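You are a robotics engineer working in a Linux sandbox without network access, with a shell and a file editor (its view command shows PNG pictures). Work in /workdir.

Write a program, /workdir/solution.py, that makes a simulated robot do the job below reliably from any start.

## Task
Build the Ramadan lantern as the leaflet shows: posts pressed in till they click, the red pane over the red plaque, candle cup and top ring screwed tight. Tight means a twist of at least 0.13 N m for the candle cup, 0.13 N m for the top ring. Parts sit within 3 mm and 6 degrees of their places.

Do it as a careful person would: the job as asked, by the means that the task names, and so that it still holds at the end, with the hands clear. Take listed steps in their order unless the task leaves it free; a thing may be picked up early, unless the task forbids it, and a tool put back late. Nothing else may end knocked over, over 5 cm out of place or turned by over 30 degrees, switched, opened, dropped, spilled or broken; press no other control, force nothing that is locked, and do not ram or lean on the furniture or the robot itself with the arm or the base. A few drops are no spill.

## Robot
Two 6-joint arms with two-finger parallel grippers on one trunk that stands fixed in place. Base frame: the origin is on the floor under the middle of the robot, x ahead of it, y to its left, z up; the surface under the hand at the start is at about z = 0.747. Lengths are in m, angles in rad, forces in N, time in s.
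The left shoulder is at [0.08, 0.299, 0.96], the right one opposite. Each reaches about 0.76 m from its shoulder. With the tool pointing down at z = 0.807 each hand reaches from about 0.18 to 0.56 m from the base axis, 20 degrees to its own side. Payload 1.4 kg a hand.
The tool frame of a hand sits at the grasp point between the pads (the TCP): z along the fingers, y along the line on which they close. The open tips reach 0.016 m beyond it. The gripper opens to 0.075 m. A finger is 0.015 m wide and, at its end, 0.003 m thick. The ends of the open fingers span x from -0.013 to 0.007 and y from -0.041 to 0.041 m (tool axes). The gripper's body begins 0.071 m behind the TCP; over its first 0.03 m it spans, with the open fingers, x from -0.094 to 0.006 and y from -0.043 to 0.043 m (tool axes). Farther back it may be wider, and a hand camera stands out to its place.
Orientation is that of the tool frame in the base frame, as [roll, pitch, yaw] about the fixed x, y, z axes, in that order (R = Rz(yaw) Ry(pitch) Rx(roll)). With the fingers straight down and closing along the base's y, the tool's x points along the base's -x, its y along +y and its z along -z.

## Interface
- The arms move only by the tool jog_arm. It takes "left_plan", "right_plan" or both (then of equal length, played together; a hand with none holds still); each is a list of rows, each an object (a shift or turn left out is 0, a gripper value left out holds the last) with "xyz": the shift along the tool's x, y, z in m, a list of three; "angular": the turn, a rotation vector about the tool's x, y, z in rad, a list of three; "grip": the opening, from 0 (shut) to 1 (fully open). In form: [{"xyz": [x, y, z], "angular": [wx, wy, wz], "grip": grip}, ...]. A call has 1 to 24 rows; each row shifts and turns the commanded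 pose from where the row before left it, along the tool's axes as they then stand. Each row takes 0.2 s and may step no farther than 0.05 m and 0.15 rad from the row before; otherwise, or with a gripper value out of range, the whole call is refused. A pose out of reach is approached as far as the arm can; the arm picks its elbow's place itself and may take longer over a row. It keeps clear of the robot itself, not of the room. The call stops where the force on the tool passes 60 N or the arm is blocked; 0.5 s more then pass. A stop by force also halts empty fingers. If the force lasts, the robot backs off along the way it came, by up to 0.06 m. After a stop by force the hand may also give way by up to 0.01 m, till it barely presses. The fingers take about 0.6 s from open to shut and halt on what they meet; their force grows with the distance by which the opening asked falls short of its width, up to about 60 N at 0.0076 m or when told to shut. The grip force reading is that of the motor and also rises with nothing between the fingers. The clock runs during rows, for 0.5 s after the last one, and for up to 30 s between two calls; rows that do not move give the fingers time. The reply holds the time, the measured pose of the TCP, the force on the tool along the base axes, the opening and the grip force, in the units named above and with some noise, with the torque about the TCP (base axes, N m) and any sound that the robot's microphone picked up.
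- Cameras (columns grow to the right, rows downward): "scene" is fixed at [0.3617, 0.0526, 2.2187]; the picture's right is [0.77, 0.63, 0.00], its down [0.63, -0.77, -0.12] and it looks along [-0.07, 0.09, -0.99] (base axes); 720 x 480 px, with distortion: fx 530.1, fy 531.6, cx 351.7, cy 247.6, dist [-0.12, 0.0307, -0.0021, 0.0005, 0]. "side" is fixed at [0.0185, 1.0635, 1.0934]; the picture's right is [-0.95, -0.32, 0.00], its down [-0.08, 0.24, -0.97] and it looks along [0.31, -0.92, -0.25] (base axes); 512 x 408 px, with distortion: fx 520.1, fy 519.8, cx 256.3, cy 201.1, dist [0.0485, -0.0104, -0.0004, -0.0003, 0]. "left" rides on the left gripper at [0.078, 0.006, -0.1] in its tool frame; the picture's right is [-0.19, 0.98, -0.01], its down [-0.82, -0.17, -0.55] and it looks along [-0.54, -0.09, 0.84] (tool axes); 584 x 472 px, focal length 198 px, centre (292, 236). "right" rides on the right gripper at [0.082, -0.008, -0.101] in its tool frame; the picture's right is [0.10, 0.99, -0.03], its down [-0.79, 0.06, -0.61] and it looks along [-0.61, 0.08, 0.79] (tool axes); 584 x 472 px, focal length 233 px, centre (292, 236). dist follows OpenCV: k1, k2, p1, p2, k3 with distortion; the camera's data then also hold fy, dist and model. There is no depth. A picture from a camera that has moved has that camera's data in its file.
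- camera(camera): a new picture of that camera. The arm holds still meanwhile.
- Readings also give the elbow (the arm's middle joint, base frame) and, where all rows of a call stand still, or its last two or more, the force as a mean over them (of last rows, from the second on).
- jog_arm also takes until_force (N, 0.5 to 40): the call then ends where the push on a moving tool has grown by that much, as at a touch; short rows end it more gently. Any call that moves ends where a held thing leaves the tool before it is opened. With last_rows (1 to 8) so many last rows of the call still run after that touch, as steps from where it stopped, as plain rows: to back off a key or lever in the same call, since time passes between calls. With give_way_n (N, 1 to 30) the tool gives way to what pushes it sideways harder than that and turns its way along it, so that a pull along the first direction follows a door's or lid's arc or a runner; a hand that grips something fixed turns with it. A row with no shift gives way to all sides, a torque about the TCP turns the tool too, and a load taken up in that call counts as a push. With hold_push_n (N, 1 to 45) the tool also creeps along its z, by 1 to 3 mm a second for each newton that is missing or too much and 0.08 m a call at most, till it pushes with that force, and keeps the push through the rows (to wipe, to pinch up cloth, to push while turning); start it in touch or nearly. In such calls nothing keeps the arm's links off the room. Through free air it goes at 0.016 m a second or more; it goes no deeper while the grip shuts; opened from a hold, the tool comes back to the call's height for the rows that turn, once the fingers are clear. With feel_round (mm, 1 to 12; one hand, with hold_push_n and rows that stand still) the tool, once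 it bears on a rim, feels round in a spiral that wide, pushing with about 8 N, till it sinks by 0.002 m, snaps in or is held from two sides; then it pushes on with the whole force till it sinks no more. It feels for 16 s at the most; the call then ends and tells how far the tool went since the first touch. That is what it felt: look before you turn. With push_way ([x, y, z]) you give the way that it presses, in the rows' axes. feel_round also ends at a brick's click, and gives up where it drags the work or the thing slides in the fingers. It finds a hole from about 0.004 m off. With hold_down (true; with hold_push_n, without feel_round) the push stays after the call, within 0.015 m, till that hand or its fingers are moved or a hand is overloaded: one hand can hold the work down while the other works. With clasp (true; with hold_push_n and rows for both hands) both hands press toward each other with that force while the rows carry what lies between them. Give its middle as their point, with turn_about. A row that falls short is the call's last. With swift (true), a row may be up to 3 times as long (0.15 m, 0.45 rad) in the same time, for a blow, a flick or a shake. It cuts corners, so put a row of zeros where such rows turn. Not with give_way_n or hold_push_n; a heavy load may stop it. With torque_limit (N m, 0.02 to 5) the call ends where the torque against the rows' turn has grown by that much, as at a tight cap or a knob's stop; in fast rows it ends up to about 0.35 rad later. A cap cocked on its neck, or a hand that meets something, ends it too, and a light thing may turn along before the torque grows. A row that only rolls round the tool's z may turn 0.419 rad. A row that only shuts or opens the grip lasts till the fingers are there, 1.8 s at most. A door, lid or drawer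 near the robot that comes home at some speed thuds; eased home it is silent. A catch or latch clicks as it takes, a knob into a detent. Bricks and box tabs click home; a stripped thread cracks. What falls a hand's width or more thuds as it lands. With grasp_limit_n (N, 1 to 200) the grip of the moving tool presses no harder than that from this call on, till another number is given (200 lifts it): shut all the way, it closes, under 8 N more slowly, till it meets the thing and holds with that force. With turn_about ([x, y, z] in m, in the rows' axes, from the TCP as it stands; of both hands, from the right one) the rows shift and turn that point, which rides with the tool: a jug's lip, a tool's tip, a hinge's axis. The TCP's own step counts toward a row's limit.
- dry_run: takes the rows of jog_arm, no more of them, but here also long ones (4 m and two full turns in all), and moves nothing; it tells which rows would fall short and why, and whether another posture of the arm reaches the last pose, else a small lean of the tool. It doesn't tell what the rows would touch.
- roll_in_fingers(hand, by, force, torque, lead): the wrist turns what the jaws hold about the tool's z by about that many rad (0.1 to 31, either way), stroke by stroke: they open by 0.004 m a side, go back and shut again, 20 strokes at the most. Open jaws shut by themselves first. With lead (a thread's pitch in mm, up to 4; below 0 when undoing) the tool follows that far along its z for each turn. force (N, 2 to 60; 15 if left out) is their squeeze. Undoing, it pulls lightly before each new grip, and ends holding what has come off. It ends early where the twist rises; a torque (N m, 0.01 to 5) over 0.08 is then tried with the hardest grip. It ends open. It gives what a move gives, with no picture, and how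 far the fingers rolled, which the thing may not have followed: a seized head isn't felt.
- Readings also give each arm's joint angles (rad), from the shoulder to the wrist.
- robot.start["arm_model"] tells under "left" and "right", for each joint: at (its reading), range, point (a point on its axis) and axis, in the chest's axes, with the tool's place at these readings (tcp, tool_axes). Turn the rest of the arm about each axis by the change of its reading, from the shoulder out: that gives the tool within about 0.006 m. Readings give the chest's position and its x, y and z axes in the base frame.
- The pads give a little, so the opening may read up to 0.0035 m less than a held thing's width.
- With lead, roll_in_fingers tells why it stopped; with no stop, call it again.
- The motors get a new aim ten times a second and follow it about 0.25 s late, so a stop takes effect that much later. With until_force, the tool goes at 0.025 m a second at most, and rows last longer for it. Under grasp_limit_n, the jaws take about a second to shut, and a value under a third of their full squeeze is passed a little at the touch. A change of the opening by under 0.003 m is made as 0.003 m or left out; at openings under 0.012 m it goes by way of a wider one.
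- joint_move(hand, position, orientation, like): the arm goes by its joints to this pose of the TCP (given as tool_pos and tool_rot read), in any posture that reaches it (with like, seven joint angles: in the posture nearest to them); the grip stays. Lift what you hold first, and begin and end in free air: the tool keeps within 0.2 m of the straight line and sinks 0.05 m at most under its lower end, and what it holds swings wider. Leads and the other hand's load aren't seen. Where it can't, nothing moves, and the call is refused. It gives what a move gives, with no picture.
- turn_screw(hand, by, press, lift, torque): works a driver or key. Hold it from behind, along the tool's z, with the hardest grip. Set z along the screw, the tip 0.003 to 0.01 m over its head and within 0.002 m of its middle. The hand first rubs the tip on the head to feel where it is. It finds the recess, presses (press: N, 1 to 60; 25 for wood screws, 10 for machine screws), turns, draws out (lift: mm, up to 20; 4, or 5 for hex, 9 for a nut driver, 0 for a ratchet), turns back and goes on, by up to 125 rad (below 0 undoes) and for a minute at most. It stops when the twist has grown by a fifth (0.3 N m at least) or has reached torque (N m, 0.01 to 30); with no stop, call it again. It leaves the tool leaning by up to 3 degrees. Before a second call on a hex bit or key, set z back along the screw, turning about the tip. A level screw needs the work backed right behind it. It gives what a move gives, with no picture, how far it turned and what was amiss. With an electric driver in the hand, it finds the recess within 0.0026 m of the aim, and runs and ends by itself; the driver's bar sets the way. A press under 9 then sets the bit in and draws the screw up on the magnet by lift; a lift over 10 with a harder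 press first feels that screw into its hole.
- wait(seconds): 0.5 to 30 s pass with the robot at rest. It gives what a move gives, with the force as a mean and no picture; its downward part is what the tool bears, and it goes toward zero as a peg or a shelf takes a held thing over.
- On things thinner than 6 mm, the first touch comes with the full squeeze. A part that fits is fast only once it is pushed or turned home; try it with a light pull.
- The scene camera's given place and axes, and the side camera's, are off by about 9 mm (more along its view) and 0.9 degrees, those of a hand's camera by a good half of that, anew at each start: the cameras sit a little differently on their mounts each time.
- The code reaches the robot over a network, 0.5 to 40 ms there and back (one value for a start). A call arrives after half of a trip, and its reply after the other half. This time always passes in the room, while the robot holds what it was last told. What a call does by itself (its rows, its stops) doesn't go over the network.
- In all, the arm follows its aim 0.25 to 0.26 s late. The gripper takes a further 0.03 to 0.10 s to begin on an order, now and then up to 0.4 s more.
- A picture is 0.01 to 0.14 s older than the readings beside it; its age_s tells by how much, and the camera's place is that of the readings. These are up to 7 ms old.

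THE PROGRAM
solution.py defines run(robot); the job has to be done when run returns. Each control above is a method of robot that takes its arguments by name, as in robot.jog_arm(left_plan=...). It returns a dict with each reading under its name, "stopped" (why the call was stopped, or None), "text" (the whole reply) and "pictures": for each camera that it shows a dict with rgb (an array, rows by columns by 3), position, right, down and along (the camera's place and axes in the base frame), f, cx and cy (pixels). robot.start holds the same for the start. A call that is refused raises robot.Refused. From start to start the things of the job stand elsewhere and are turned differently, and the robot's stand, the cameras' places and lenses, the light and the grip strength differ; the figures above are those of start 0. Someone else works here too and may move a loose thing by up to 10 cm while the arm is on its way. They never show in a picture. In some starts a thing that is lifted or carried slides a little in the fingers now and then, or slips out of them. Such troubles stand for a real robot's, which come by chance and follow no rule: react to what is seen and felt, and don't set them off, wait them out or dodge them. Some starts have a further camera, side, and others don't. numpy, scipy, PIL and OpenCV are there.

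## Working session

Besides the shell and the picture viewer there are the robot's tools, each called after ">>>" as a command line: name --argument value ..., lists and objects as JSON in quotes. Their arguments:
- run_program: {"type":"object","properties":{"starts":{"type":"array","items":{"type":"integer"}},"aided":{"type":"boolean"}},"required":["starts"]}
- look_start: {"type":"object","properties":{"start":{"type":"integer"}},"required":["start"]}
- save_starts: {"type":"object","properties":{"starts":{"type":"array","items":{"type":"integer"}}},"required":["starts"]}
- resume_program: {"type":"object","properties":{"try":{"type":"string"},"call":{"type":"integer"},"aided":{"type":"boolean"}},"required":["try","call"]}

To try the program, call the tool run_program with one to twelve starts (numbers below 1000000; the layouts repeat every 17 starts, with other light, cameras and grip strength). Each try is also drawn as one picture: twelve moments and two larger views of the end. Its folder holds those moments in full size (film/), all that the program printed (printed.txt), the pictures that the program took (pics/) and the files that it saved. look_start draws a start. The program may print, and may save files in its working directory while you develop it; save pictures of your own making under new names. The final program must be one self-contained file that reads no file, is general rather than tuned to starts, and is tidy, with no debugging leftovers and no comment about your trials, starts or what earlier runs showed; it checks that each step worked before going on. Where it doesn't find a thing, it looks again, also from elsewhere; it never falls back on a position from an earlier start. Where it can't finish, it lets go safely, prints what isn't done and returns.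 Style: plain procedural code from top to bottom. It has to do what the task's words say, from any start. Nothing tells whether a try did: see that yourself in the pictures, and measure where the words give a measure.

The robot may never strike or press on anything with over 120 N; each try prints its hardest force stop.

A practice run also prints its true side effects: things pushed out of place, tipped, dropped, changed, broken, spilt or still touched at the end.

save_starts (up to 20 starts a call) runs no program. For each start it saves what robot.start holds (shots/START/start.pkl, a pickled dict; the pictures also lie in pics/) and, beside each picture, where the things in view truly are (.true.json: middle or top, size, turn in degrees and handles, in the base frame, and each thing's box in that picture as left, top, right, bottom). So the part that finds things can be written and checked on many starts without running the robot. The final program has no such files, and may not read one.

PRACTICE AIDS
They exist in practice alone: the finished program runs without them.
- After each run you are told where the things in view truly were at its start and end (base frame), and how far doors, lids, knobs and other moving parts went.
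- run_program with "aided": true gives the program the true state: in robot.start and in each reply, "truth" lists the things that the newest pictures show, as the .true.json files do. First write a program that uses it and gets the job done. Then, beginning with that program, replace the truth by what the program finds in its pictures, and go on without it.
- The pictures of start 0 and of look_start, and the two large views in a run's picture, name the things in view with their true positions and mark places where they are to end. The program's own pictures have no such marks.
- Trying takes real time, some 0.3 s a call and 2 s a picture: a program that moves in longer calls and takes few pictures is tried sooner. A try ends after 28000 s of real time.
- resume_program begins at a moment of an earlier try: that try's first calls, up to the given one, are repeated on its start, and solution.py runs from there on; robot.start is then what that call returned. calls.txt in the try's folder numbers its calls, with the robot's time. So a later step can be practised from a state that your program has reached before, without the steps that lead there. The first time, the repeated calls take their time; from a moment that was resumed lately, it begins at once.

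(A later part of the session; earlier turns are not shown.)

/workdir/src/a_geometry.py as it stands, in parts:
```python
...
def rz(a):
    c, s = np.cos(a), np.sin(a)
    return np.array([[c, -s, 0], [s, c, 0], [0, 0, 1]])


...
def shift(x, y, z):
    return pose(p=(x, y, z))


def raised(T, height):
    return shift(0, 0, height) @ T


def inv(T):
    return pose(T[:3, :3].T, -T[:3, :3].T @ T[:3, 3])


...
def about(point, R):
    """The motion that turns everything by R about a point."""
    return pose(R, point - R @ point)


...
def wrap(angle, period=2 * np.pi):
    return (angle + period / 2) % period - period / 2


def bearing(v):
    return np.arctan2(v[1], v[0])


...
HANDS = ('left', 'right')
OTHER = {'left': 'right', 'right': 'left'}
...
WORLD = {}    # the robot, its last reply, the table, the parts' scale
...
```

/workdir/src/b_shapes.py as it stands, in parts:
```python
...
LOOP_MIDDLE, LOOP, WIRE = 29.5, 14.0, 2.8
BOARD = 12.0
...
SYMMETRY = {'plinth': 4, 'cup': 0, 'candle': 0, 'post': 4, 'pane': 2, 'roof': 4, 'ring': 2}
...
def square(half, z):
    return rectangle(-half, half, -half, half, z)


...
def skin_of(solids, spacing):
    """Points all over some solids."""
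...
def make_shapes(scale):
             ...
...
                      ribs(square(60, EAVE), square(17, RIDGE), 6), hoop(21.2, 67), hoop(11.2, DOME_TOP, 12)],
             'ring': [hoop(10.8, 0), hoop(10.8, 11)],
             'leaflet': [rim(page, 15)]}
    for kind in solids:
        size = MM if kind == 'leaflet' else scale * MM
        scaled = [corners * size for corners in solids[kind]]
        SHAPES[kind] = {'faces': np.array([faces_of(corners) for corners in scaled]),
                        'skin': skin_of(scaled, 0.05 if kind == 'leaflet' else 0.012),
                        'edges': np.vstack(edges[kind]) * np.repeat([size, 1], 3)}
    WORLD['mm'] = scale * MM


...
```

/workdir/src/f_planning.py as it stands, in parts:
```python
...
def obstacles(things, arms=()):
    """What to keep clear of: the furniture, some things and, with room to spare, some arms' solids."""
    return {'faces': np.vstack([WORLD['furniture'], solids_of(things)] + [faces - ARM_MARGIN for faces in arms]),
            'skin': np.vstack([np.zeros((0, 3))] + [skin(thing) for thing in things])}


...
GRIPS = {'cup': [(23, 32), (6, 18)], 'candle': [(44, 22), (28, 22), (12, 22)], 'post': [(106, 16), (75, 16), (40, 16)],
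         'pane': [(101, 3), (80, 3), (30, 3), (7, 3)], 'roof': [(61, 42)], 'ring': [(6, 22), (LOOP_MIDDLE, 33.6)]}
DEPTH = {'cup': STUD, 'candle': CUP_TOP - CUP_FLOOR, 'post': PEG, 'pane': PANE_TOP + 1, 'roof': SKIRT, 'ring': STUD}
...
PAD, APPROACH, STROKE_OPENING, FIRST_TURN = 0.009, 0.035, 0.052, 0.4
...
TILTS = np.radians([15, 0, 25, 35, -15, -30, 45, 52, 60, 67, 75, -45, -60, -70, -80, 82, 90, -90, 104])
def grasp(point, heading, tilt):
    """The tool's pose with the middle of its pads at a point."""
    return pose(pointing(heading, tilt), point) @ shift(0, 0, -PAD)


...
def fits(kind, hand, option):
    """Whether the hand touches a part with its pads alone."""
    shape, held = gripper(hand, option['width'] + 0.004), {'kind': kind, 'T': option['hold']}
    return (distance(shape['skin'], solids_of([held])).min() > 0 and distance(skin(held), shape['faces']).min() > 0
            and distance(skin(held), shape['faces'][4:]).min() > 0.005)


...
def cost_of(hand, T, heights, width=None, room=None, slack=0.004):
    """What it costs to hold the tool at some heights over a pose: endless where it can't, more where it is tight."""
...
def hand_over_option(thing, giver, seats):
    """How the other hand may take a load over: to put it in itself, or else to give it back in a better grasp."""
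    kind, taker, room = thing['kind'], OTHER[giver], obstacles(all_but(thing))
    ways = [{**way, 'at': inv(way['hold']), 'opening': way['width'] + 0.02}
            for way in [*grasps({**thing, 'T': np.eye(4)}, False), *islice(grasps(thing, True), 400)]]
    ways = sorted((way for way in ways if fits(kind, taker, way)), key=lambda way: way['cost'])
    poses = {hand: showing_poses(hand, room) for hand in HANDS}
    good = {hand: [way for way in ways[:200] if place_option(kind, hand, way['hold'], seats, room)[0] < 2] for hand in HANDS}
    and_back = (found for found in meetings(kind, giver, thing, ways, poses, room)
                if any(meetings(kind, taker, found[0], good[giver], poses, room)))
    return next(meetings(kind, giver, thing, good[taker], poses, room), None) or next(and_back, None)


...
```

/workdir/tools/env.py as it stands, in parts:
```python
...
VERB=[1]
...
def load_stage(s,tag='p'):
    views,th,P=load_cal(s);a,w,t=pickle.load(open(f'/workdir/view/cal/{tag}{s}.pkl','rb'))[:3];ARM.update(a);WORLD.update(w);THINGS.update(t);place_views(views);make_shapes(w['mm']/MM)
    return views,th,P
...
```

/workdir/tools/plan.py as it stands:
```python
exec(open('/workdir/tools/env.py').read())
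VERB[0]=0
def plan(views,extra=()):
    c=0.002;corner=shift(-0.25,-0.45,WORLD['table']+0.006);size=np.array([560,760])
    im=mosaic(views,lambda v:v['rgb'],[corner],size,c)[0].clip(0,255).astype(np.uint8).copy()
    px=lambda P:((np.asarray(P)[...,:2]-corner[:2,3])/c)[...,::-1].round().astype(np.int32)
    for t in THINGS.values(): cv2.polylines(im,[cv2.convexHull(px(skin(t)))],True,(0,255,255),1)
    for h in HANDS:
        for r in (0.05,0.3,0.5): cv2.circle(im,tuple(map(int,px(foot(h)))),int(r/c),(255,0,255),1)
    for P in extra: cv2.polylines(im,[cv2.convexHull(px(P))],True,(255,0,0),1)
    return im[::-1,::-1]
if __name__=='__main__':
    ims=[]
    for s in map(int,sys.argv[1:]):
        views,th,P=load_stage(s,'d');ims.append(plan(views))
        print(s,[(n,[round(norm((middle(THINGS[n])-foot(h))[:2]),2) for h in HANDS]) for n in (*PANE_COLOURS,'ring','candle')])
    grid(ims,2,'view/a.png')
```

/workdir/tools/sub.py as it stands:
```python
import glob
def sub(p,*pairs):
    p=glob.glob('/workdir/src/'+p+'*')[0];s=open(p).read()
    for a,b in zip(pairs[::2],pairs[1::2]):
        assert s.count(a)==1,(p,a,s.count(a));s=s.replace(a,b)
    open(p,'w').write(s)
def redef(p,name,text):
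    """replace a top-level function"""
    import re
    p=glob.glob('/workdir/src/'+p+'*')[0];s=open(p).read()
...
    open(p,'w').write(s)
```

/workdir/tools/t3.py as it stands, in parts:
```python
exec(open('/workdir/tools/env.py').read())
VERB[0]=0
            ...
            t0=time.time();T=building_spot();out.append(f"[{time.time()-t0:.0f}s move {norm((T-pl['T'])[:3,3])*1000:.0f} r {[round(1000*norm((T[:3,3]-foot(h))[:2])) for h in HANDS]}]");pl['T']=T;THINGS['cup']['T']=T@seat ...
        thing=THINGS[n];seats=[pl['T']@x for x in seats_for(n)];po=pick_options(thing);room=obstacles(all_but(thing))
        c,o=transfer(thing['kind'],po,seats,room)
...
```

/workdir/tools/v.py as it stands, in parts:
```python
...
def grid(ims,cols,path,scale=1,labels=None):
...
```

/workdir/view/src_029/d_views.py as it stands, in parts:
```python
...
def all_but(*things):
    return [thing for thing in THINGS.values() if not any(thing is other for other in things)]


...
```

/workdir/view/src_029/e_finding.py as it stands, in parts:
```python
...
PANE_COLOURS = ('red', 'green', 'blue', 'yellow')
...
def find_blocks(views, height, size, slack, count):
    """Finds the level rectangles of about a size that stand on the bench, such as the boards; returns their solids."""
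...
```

View /workdir/view/a.png

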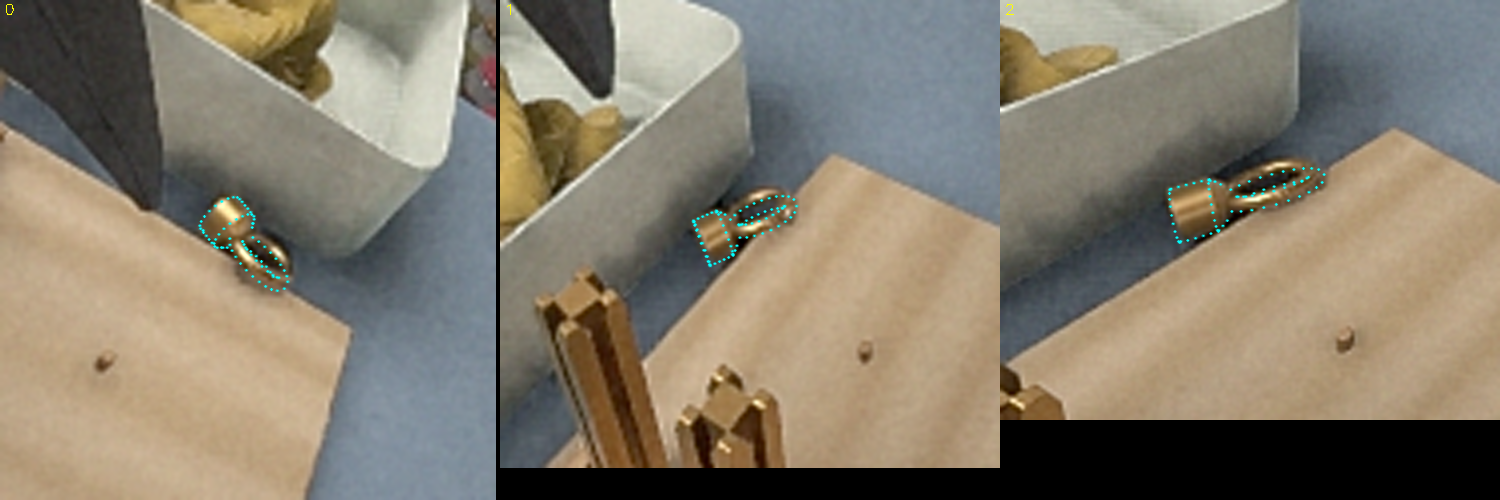

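```bash
cd /workdir && python3 - <<'EOF'
import sys;sys.path.insert(0,'/workdir/tools')
from sub import *
sub('b_',"skin_of(scaled, 0.05 if kind == 'leaflet' else 0.012)","skin_of(scaled, 0.002 + np.ptp(np.vstack(scaled), axis=0).max() / 12)")
sub('f_',"(LOOP_MIDDLE, 33.6)","(LOOP_MIDDLE, 2 * WIRE)")
redef('f_','grasps','''
def grasps(thing, batch):
    """Ways to take a thing: the tool's pose in the thing's frame as the jaws come, and the thing's pose in the shut
    jaws. After the first batch they may lie off a flat thing's middle, stand askew to it, open less or lie lower."""
    kind, mm = thing['kind'], WORLD['mm']
    if batch:
        ways = np.random.default_rng(batch).uniform([0, -1.5, -10, -1.2, 0.008, -len(GRIPS[kind])],
                                                    [2 * np.pi, 2.4, 30, 1.2, 0.015, len(GRIPS[kind])], (4000, 6))
        ways[:, 3] -= np.clip(ways[:, 3], -0.4, 0.4)
        ways = np.maximum(ways, [0, -9, 0, -9, 0, 0])
    else:
        count = SYMMETRY[kind] if kind in ('post', 'pane') else 24
        ways = product(bearing(thing['T'][2]) + np.arange(count) * 2 * np.pi / count, TILTS, [0], [0],
                       [0.012 if kind == 'pane' else 0.016], [0])
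    for heading, tilt, back, skew, spare, site in ways:
        height, width = GRIPS[kind][int(site)]
        back, skew = (0, 0) if width > 10 else (back, 0.6 * skew) if kind == 'pane' else (LOOP - 3, skew)
        if width < 10 or kind == 'post':
            heading -= wrap(heading, 2 * np.pi / SYMMETRY[kind])
        point = rz(heading) @ [-back * np.sign(tilt), 0, height + min(0.15 * back, 2)] * mm
        G = grasp(point, heading, tilt) @ shift(0, 0, -0.002 * (thing['T'][2, 2] < 0.7))
        yield {'cost': 0.5 * (tilt - 0.25) ** 2 + 3 * abs(skew) + 0.01 * back + 60 * (0.016 - spare) + 0.7 * int(site),
               'at': about(point, rz(skew)) @ G, 'hold': inv(G), 'width': width * mm,
               'opening': width * mm + spare + 0.025 * abs(skew)}
''')
redef('f_','pick_options','''
def pick_options(thing, batches=8):
    """The grasps that can be reached from above with level jaws, cheapest first. Those that have missed cost more."""
    room, slack, options = obstacles(all_but(thing)), 0.004 if thing['T'][2, 2] > 0.7 else 0.01, []
    for batch in range(batches):
        if any(option['cost'] < batch for option in options):
            break
        for option in grasps(thing, batch):
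            T = thing['T'] @ option['at']
            for hand in HANDS if abs(T[2, 1]) < 0.2 and T[2, 2] < -0.1 else ():
                cost = option['cost'] + cost_of(hand, T, (0, APPROACH), option['opening'], room, slack)
                coming = {'hold': inv(raised(T, 0.015)) @ thing['T'], 'width': option['opening'] - 0.006}
                if cost < np.inf and fits(thing['kind'], hand, option) and fits(thing['kind'], hand, coming):
                    cost += sum(2 * np.exp(-np.square((T - missed) * [2, 2, 2, 120]).sum()) for missed in WORLD['missed'])
                    options.append({**option, 'cost': cost, 'hand': hand})
    return sorted(options, key=lambda option: option['cost'])
''')
sub('f_',"[*grasps({**thing, 'T': np.eye(4)}, False), *islice(grasps(thing, True), 400)]","[*grasps(upright, 0), *islice(grasps(upright, 1), 400)]",
"""    kind, taker, room = thing['kind'], OTHER[giver], obstacles(all_but(thing))
""","""    kind, taker, room, upright = thing['kind'], OTHER[giver], obstacles(all_but(thing)), {**thing, 'T': np.eye(4)}
""")
EOF
cat > /tmp/a.py <<'EOF'
exec(open('/workdir/tools/plan.py').read().split("if __name__")[0])
VERB[0]=2;ims=[]
for s in (8,4,6,9):
    views,th,P=load_stage(s,'d');print(s,len(WORLD['furniture']),[(k,v[0].get('size'),v[0].get('centre')) for k,v in th.items() if k not in GRIPS and k not in PANE_COLOURS])
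    b=find_blocks(views, 0.085, (0.22, 0.286), 0.016, 1)+find_blocks(views, BOARD * WORLD['mm'], np.multiply((250, 280), WORLD['mm']), 0.003, 2)
    ims.append(plan(views,b))
grid(ims,2,'view/a.png')
EOF
python3 /tmp/a.py; python3 tools/t3.py 4 8
```

```text
8 4 [('plinth', [0.136, 0.138, 0.031], [0.355, 0.358, 0.774]), ('post board', [0.258, 0.289, 0.025], [0.156, 0.62, 0.771]), ('small yellow t-shirt', None, [-0.035, 0.83, 0.795]), ('washing tub', [0.269, 0.225, 0.082], [-0.022, 0.828, 0.799]), ('leaflet', [0.42, 0.193, 0.265], [0.557, 0.571, 0.891]), ('pane board', [0.258, 0.289, 0.033], [0.562, 0.113, 0.775])]
block 0.691 [-0.02  0.82  0.78]
block 0.787 [0.16 0.62 0.75]
block 0.729 [0.55 0.11 0.75]
4 4 [('plinth', [0.125, 0.126, 0.028], [0.486, 0.422, 0.765]), ('post board', [0.236, 0.265, 0.023], [0.216, 0.571, 0.762]), ('small yellow t-shirt', None, [0.0, 0.774, 0.787]), ('washing tub', [0.272, 0.208, 0.079], [0.013, 0.774, 0.79]), ('leaflet', [0.42, 0.193, 0.265], [0.593, 0.598, 0.884]), ('pane board', [0.236, 0.265, 0.03], [0.664, 0.154, 0.766])]
block 0.628 [0.02 0.76 0.77]
block 0.801 [0.22 0.57 0.74]
block 0.632 [0.67 0.16 0.74]
6 4 [('plinth', [0.136, 0.138, 0.031], [0.337, 0.392, 0.767]), ('post board', [0.258, 0.289, 0.025], [0.155, 0.633, 0.764]), ('small yellow t-shirt', None, [-0.029, 0.838, 0.788]), ('washing tub', [0.293, 0.211, 0.081], [-0.017, 0.836, 0.792]), ('leaflet', [0.42, 0.193, 0.265], [0.58, 0.557, 0.884]), ('pane board', [0.258, 0.289, 0.033], [0.572, 0.135, 0.768])]
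block 0.685 [-0.02  0.83  0.78]
block 0.802 [0.14 0.63 0.74]
block 0.701 [0.56 0.13 0.74]
9 4 [('plinth', [0.132, 0.134, 0.03], [0.412, 0.341, 0.771]), ('post board', [0.25, 0.28, 0.024], [0.195, 0.61, 0.768]), ('small yellow t-shirt', None, [0.006, 0.832, 0.793]), ('washing tub', [0.276, 0.233, 0.091], [0.019, 0.83, 0.801]), ('leaflet', [0.42, 0.193, 0.265], [0.584, 0.562, 0.889]), ('pane board', [0.25, 0.28, 0.032], [0.612, 0.113, 0.772])]
block 0.727 [0.03 0.84 0.78]
block 0.799 [0.2  0.61 0.74]
block 0.721 [0.61 0.11 0.74]
4 26 cupstroke 3.6 [10s move 105 r [348, 784]] ca NONE(0) ye 1.8l45 gr 3.8l75 ->r65(1s) ->l35(1s) bl 3.7l67 ->r65(1s) ->l35(1s) re 1.8l45 ri 2.9l-60 stroke 3.2
8 15 cupstroke 3.6 [8s move 105 r [335, 814]] gr 2.3l52 re 0.9l35 ri NONE(0) stroke 3.2
```

View /workdir/view/a.png

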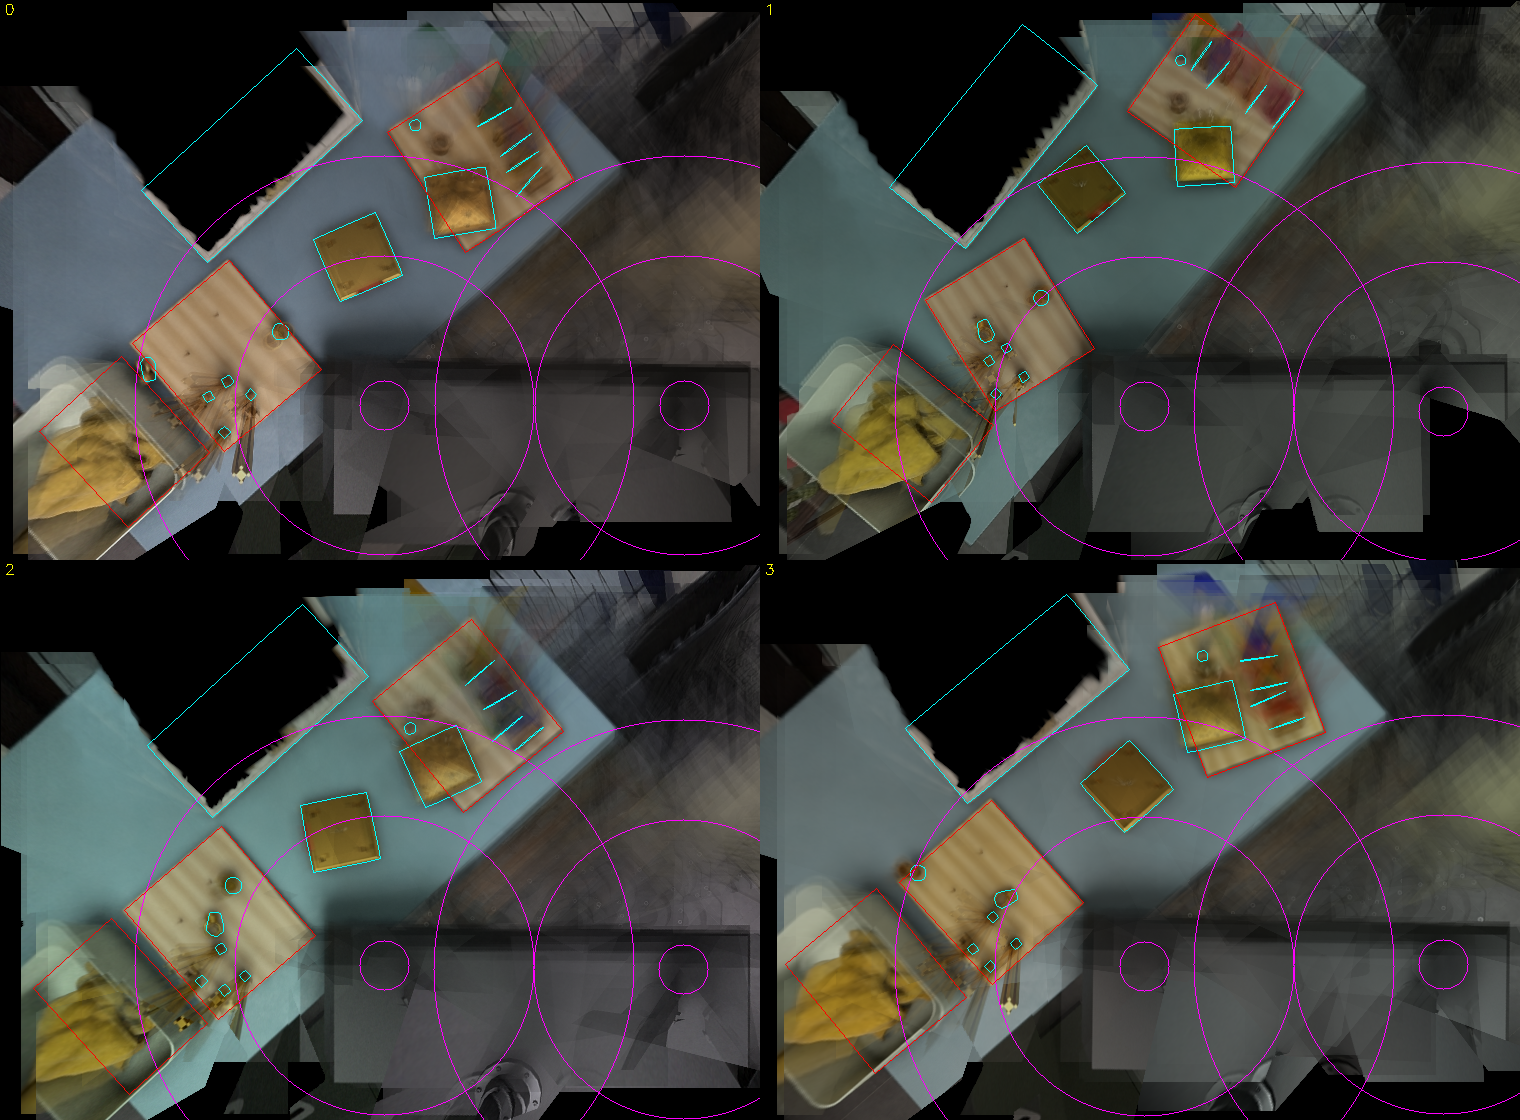

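```bash
cd /workdir; ls; wc -l src/*.py; ls tools dev; cat tools/mk.py; cat tools/sub.py
```

```text
dev
pics
runs
shots
solution.py
src
start0
tools
view
  182 src/a_geometry.py
  183 src/b_shapes.py
  121 src/c_calibration.py
  155 src/d_views.py
  348 src/e_finding.py
  309 src/f_planning.py
  184 src/g_motion.py
  375 src/h_steps.py
 1857 total
dev:
aid.py
base.py
cal.py
edge.py
harness.py
x1.py
x2.py
x3.py
x4.py
x5.py
x6.py
x7.py
y1.py
z1.py
z2.py
z3.py
z4.py
z5.py
z6.py
z7.py
z8.py
z9.py

tools:
__pycache__
ba.py
cal2.py
cal3.py
det.py
dummy.py
env.py
kin.py
lg.py
mk.py
mont.py
old.py
plan.py
prof.py
rect.py
show.py
sub.py
summ.py
t1.py
t2.py
t3.py
t4.py
t5.py
t6.py
t7.py
truth.py
v.py
"""mk.py final | mk.py dev [experiment.py]"""
import sys,glob
src=''.join(open(f).read() for f in sorted(glob.glob('/workdir/src/*.py')))
if sys.argv[1]=='final':
    src=''.join(l for l in src.splitlines(True) if not l.rstrip().endswith('# DEV'))
else:
    src="import os\nos.environ['OPENBLAS_NUM_THREADS']='1'\n"+src+open('/workdir/dev/harness.py').read()
    if len(sys.argv)>2: src+=open(sys.argv[2]).read()
    src+='''
_run = run
def run(robot):
    import sys
    out = sys.stdout; sys.stdout = open('log.txt', 'w')
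    try: _run(Proxy(robot))
    except Exception: print(traceback.format_exc())
    checkpoint('end'); sys.stdout.close(); sys.stdout = out
    L = [l for l in open('log.txt') if not l.startswith('#') and not l.startswith('  ') and l.strip()]
    print('built', [t['name'] for t in WORLD['built']]); print(''.join(L)[-500:])
'''
open('/workdir/solution.py','w').write(src)
compile(src,'solution.py','exec')
import glob
def sub(p,*pairs):
    p=glob.glob('/workdir/src/'+p+'*')[0];s=open(p).read()
    for a,b in zip(pairs[::2],pairs[1::2]):
        assert s.count(a)==1,(p,a,s.count(a));s=s.replace(a,b)
    open(p,'w').write(s)
def redef(p,name,text):
    """replace a top-level function"""
    import re
    p=glob.glob('/workdir/src/'+p+'*')[0];s=open(p).read()
    m=re.search(r'^def '+name+r'\(.*?(?=\n\n\n|\n*\Z)',s,re.S|re.M);assert m,name
    s=s[:m.start()]+text.strip('\n')+s[m.end():] if text.strip() else s[:m.start()]+s[m.end()+3:]
    open(p,'w').write(s)
```

```bash
cd /workdir; cat src/a_*.py src/b_*.py
```

```text
"""Builds the Ramadan lantern with two arms.

The arms first calibrate themselves from their own pictures. Every part is then found by its colour and shape,
looked at again just before it is taken, and measured in the hand by both cameras before it is put in.
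"""
from functools import cache
from itertools import islice, permutations, product, zip_longest

import cv2
import numpy as np
from scipy.ndimage import maximum_filter1d
from scipy.spatial import ConvexHull
from scipy.spatial.transform import Rotation

# ---------------------------------------------------------------- geometry

MM = 0.001
UP = np.array([0.0, 0.0, 1.0])
QUARTER = np.pi / 2


def rx(a):
    c, s = np.cos(a), np.sin(a)
    return np.array([[1, 0, 0], [0, c, -s], [0, s, c]])


def ry(a):
    c, s = np.cos(a), np.sin(a)
    return np.array([[c, 0, s], [0, 1, 0], [-s, 0, c]])


def rz(a):
    c, s = np.cos(a), np.sin(a)
    return np.array([[c, -s, 0], [s, c, 0], [0, 0, 1]])


def pose(R=np.eye(3), p=(0, 0, 0)):
    T = np.eye(4)
    T[:3, :3], T[:3, 3] = R, p
    return T


def shift(x, y, z):
    return pose(p=(x, y, z))


def raised(T, height):
    return shift(0, 0, height) @ T


def inv(T):
    return pose(T[:3, :3].T, -T[:3, :3].T @ T[:3, 3])


def apply(T, points):
    return np.asarray(points) @ T[:3, :3].T + T[:3, 3]


def rotvec(R):
    return Rotation.from_matrix(R).as_rotvec()


def rotmat(v):
    return cv2.Rodrigues(np.asarray(v, float))[0]


def nudge(x):
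    """The pose given by a shift and a rotation vector."""
    return pose(rotmat(x[3:6]), x[:3])


def about(point, R):
    """The motion that turns everything by R about a point."""
    return pose(R, point - R @ point)


def norm(v):
    return np.linalg.norm(v, axis=-1)


def unit(v):
    return v / (norm(v)[..., None] + 1e-12)


def wrap(angle, period=2 * np.pi):
    return (angle + period / 2) % period - period / 2


def bearing(v):
    return np.arctan2(v[1], v[0])


def line(A, B, step=0.02, turn=0.1):
    """Poses on the straight way from A to B, without A."""
    v, d = rotvec(A[:3, :3].T @ B[:3, :3]), B[:3, 3] - A[:3, 3]
    n = int(max(1, np.ceil(norm(d) / step), np.ceil(norm(v) / turn)))
    return [pose(A[:3, :3] @ rotmat(v * k / n), A[:3, 3] + d * k / n) for k in range(1, n + 1)]


# ---------------------------------------------------------------- the arms' kinematics

HANDS = ('left', 'right')
OTHER = {'left': 'right', 'right': 'left'}
FOOT = {'left': np.array([0.06, 0.3, 0.96]), 'right': np.array([0.06, -0.3, 0.96])}
WRIST = np.array([-0.044, 0.0, -0.1663])
TOOL_AXES = ry(QUARTER).round()
UPPER_ARM, FOREARM, FOREARM_BEND = 0.264, np.hypot(0.245, 0.06), np.arctan2(0.06, 0.245)
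Q_LOW = np.array([-2.58, -1.536, 0.035, -1.536, -1.536, -2.059])
Q_HIGH = np.array([2.58, 2.059, 3.054, 1.536, 1.536, 2.059])
LINK_MASS = np.array([0, 1.2, 0.9, 0.45, 0.35, 0.65])

ARM = {}      # per hand: calibration, commanded pose, what it holds
WORLD = {}    # the robot, its last reply, the table, the parts' scale
THINGS = {}   # per name: kind, colour and pose of everything found so far


def skeleton(q):
    """Places and axes of the six joints, seen from the arm's foot, and the tool's axes."""
    R = rz(q[0])
    shoulder, hinge = R[:, 0] * 0.02, R[:, 1]
    R = R @ ry(q[1])
    elbow = shoulder + R[:, 2] * UPPER_ARM
    R = R @ ry(q[2] - QUARTER)
    knuckle = elbow + R @ [0.245, 0, 0.06]
    R = R @ ry(q[3])
    wrist = knuckle + R[:, 0] * 0.074
    tool = R @ rz(q[4]) @ rx(q[5]) @ TOOL_AXES
    places = np.array([shoulder, shoulder, elbow, knuckle, wrist, wrist])
    return places, np.array([UP, hinge, hinge, hinge, R[:, 2], tool[:, 2]]), tool


def forward(hand, q):
    places, _, R = skeleton(q)
    return pose(R, FOOT[hand] + places[5] - R @ WRIST)


def inverse(hand, T):
    """Joint angles for a tool pose, whatever their limits; None beyond the arm's length."""
    w = apply(T, WRIST) - FOOT[hand]
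    M = rz(-bearing(w)) @ T[:3, :3] @ TOOL_AXES.T
    pitch = np.arctan2(-M[2, 0], M[0, 0])
    out, up = np.hypot(w[0], w[1]) - 0.02 - 0.074 * np.cos(pitch), w[2] + 0.074 * np.sin(pitch)
    c = (out ** 2 + up ** 2 - UPPER_ARM ** 2 - FOREARM ** 2) / (2 * UPPER_ARM * FOREARM)
    if abs(c) > 1:
        return None
    lean = np.arctan2(out, up) - np.arctan2(FOREARM * np.sqrt(1 - c * c), UPPER_ARM + FOREARM * c)
    elbow = np.arccos(c) + FOREARM_BEND
    return np.array([bearing(w), lean, elbow, pitch - lean - elbow + QUARTER,
                     np.arcsin(np.clip(M[1, 0], -1, 1)), np.arctan2(-M[1, 2], M[1, 1])])


def own_weight(q):
    """The torque that the arm's weight puts on each joint."""
    places, axes, _ = skeleton(q)
    middles = np.vstack([(places[:4] + places[1:5]) / 2, places[5] + 0.02 * axes[5], places[5] + 0.08 * axes[5]])
    beyond = np.triu(np.ones((6, 6))) * LINK_MASS
    levers = beyond @ middles - beyond.sum(1)[:, None] * places
    return 9.81 * (levers[:, 0] * axes[:, 1] - levers[:, 1] * axes[:, 0])


def true_pose(hand, q, arm):
    """Where the tool really is when the motors read q."""
    return arm['base'] @ forward(hand, q + arm['offset'] + arm['flex'] * own_weight(q))


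def joints_for(hand, T, margin=0.03):
    """The motor angles that really bring the tool to T; None where it is out of reach."""
    arm = ARM[hand]
    q = inverse(hand, inv(arm['base']) @ T)
    if q is None:
        return None
    q = q - arm['offset']
    q = q - arm['flex'] * own_weight(q - arm['flex'] * own_weight(q))
    within = np.all(q > Q_LOW + margin) and np.all(q < Q_HIGH - margin) and q[2] > FOREARM_BEND + 0.2 + margin
    return q if within else None


def pointing(heading, tilt=0.0, roll=0.0):
    """Tool axes: fingers down, leaning by tilt toward the heading, then rolled."""
    return rz(heading) @ ry(QUARTER - tilt) @ rx(roll) @ TOOL_AXES


# ---------------------------------------------------------------- shapes
# Parts are given in mm, upright, from the middle of their foot. A solid is the convex hull of some corners.

FACES = 14
PLINTH_TOP, SOCKET, STUD = 20.0, 42.0, 10.0
PEG, POST_TOP, POST_HALF = 12.0, 121.0, 8.0
PANE_HALF, PANE_TOP = 37.25, 108.0
CUP_FLOOR, CUP_TOP, CANDLE_TOP = 16.0, 32.0, 58.0
SKIRT, EAVE, RIDGE, DOME_TOP = 8.0, 11.5, 47.0, 77.5
LOOP_MIDDLE, LOOP, WIRE = 29.5, 14.0, 2.8
BOARD = 12.0
PAGE_HALF, PAGE_HEIGHT, PAGE_LEAN = 210.0, 300.0, np.radians(30)

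# Round pieces as (bottom, top, bottom radius, top radius); square ones likewise with half their width.
ROUND = {'plinth': [(PLINTH_TOP, PLINTH_TOP + STUD, 3, 3)],
         'cup': [(0, 14, 9, 9), (14, CUP_TOP, 16, 16)],
         'candle': [(0, CANDLE_TOP, 11, 11)],
         'roof': [(RIDGE, 52, 15.7, 15.7), (52, 54.5, 15.7, 21.2), (54.5, 67, 21.2, 21.2), (67, DOME_TOP, 21.2, 11.2),
                  (DOME_TOP, DOME_TOP + STUD, 3, 3)],
         'ring': [(0, 11, 10.8, 10.8), (11, 15.5, 10.8, 6)]}
SQUARE = {'plinth': [(0, 2, 66, 66), (2, 8, 66, 60), (8, PLINTH_TOP, 60, 60)],
          'post': [(0, PEG, 4.5, 4.5), (PEG, POST_TOP, POST_HALF, POST_HALF)],
          'roof': [(0, SKIRT, 53, 53), (SKIRT, EAVE, 60, 60), (EAVE, RIDGE, 60, 17)]}
SYMMETRY = {'plinth': 4, 'cup': 0, 'candle': 0, 'post': 4, 'pane': 2, 'roof': 4, 'ring': 2}
SHAPES = {}


def rectangle(x0, x1, y0, y1, z):
    return np.array([(x0, y0, z), (x1, y0, z), (x1, y1, z), (x0, y1, z)], float)


def square(half, z):
    return rectangle(-half, half, -half, half, z)


def block(x0, x1, y0, y1, z0, z1):
    return np.vstack([rectangle(x0, x1, y0, y1, z0), rectangle(x0, x1, y0, y1, z1)])


def circle(radius, z, count=12):
    a = np.arange(count) * 2 * np.pi / count
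    return np.c_[radius * np.cos(a), radius * np.sin(a), np.full(count, z)]


def faces_of(corners):
    planes = np.unique(ConvexHull(corners).equations.round(6) + 0.0, axis=0)
    return planes[np.arange(FACES) % len(planes)]


def skin_of(solids, spacing):
    """Points all over some solids."""
    points = [np.vstack(solids)]
    for corners in solids:
        a, b = np.triu_indices(len(corners), 1)
        between = np.linspace(corners[a], corners[b], int(np.ptp(corners, axis=0).max() / spacing) + 3).reshape(-1, 3)
        points.append(between[distance(between, faces_of(corners)[None]) > -0.5 * MM])
    points = np.vstack(points)
    return points[np.unique((points / spacing).round(), axis=0, return_index=True)[1]]


def edge(a, b, spacing):
    """Marks along a straight edge: each is a point and the edge's direction."""
    a, b = np.asarray(a, float), np.asarray(b, float)
    count = max(2, round(norm(b - a) / spacing))
    return np.c_[np.linspace(a, b, count + 2)[1:-1], np.tile(unit(b - a), (count, 1))]


def rim(corners, spacing):
    return np.vstack([edge(a, b, spacing) for a, b in zip(corners, np.roll(corners, -1, 0))])


def ribs(lower, upper, spacing):
    return np.vstack([edge(a, b, spacing) for a, b in zip(lower, upper)])


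def hoop(radius, z, count=20):
    points = circle(radius, z, count)
    return np.c_[points, unit(np.cross(UP, points))]


def roof_stars():
    """Marks on the dark stars of the roof's four slopes."""
    star = circle(1, 0, 16) * np.tile([[1], [0.575]], (8, 1))
    marks = np.vstack([rim(radius * star + [x, y, 0], 9)[::3]
                       for x, y, radius in ((0, 31.7, 8.5), (-28.2, 12.4, 5.3), (28.2, 12.4, 5.3))])
    marks = marks.reshape(-1, 2, 3) @ rx(np.arctan2(RIDGE - EAVE, 43)).T + [[0, -60, EAVE], [0, 0, 0]]
    return np.vstack([(marks @ rz(k * QUARTER).T).reshape(-1, 6) for k in range(4)])


def make_shapes(scale):
    """Fills SHAPES with each kind's solids, skin and fixed edges, in metres."""
    solids = {kind: [np.vstack([circle(a, z0), circle(b, z1)]) for z0, z1, a, b in ROUND.get(kind, [])]
              + [np.vstack([square(a, z0), square(b, z1)]) for z0, z1, a, b in SQUARE.get(kind, [])]
              for kind in SYMMETRY}
    pane = block(-PANE_HALF, PANE_HALF, -1.5, 1.5, 0, PANE_TOP)
    page = rectangle(-PAGE_HALF, PAGE_HALF, 0, PAGE_HEIGHT, 0) @ rx(QUARTER - PAGE_LEAN).T
    solids['pane'] = [pane]
    solids['leaflet'] = [np.vstack([page, page[:2] + [0, 195, 0]])]
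    solids['ring'] += [block(LOOP - WIRE, LOOP + WIRE - 1, 1 - WIRE, WIRE - 1, -6, 6) @ ry(k * np.pi / 4).T
                       + LOOP_MIDDLE * UP for k in range(8)]
    edges = {'plinth': [rim(square(60, PLINTH_TOP), 7), rim(square(60, 8), 20), rim(square(66, 2), 14)]
             + [rim(square(4.9, PLINTH_TOP) + corner, 3) for corner in square(SOCKET, 0)],
             'cup': [hoop(16, CUP_TOP, 28), hoop(12.5, CUP_TOP), hoop(16, 14), hoop(9, 0)],
             'candle': [hoop(11, CANDLE_TOP), hoop(11, 0)],
             'post': [ribs(rectangle(-x, x, -y, y, PEG), rectangle(-x, x, -y, y, POST_TOP - 6), spacing)
                      for x, y, spacing in ((POST_HALF, POST_HALF, 6), (POST_HALF, 2, 14), (2, POST_HALF, 14))]
             + [rim(square(POST_HALF, PEG), 4), rim(square(4, POST_TOP), 4), rim(square(3.5, 0), 3),
                ribs(square(4.5, 1), square(4.5, PEG), 3)] + [rim(square(7, POST_TOP), 2)[k::7] for k in (0, 6)],
             'pane': [ribs(pane[:4], pane[4:], 6), rim(pane[:4], 7), rim(pane[4:], 5)],
             'roof': [rim(square(60, SKIRT), 8), rim(square(60, EAVE), 8), rim(square(53, 0), 10), roof_stars(),
                      ribs(square(60, EAVE), square(17, RIDGE), 6), hoop(21.2, 67), hoop(11.2, DOME_TOP, 12)],
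             'ring': [hoop(10.8, 0), hoop(10.8, 11)],
             'leaflet': [rim(page, 15)]}
    for kind in solids:
        size = MM if kind == 'leaflet' else scale * MM
        scaled = [corners * size for corners in solids[kind]]
        SHAPES[kind] = {'faces': np.array([faces_of(corners) for corners in scaled]),
                        'skin': skin_of(scaled, 0.002 + np.ptp(np.vstack(scaled), axis=0).max() / 12),
                        'edges': np.vstack(edges[kind]) * np.repeat([size, 1], 3)}
    WORLD['mm'] = scale * MM


def outline(kind, eye):
    """A part's edges and the flanks of its round pieces, as seen from a point in the part's own frame."""
    mm, marks = WORLD['mm'], [np.zeros((0, 6))]
    eye = eye / mm
    for z0, z1, a, b in ROUND.get(kind, []):
        facing = (a + (b - a) * (eye[2] - z0) / (z1 - z0)) / (norm(eye[:2]) + 1e-9)
        if abs(facing) < 1:
            for side in (-1, 1):
                out = rz(bearing(eye) + side * np.arccos(facing))[:, 0]
                marks.append(edge(a * out + z0 * UP, b * out + z1 * UP, 3))
    if kind == 'ring':
        core = hoop(LOOP, 0, 24).reshape(-1, 2, 3) @ rx(QUARTER).T
        points, along = core[:, 0] + LOOP_MIDDLE * UP, core[:, 1]
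        marks += [np.c_[points + side * unit(np.cross(along, eye - points)), along] for side in (-WIRE, WIRE)]
    return np.vstack([SHAPES[kind]['edges'], np.vstack(marks) * np.repeat([mm, 1], 3)])


def gripper(hand, width):
    """The shape of a hand in its tool frame: two solids for each finger, then rail, motor and camera."""
    key = (hand, round(width / (2 * MM)))
    if key not in SHAPES:
        solids, half = [], key[1]
        for side in (-1, 1):
            cuts = [rectangle(back, 6.5, side * half, side * (half + thick), z)
                    for z, back, thick in ((15.5, -4, 2.5), (-25, -46, 13), (-59, -92, 28))]
            solids += [np.vstack(cuts[:2]), np.vstack(cuts[1:])]
        camera = apply(ARM[hand]['bracket'], block(-14, 14, -14, 14, -32, -2) * MM) / MM
        solids += [block(-94, 7, -48, 48, -86, -59), block(-92, -60, -17, 17, -115, -86),
                   np.vstack([circle(30, -86), circle(30, -200)]) + [-44, 0, 0], camera,
                   np.vstack([camera[:4], block(-20, -15, -5, 5, -122, -112)[::2]])]
        solids = [corners * MM for corners in solids]
        fingers, body = skin_of(solids[0:3:2], 0.007), skin_of(solids[1:2] + solids[3:], 0.016)
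        SHAPES[key] = {'solids': solids, 'faces': np.array([faces_of(corners) for corners in solids]),
                       'fingers': fingers, 'body': body, 'skin': np.vstack([fingers, body])}
    return SHAPES[key]


def placed(faces, T):
    return faces @ inv(T)


def distance(points, faces):
    """About how far each point lies outside the nearest of some solids."""
    heights = faces[..., :3].reshape(-1, 3) @ np.transpose(points) + faces[..., 3].reshape(-1, 1)
    return heights.reshape(len(faces), FACES, len(points)).max(1).min(0, initial=1.0)


def hidden(points, eye, faces, graze=0.4 * MM):
    """Which points lie behind one of some solids."""
    at_eye = (faces[..., :3] @ eye + faces[..., 3] + graze)[..., None]
    at_point = faces[..., :3] @ points.T + faces[..., 3:] + graze
    crossing = at_eye / (at_eye - at_point + 1e-12)
    enters = np.where(at_eye > 0, np.where(at_point > 0, 2, crossing), 0).max(1)
    leaves = np.where((at_eye <= 0) & (at_point > 0), crossing, 1).min(1)
    return (enters < leaves).any(0)


def solids_of(things):
    return np.vstack([np.zeros((0, FACES, 4))] + [placed(SHAPES[t['kind']]['faces'], t['T']) for t in things])
```

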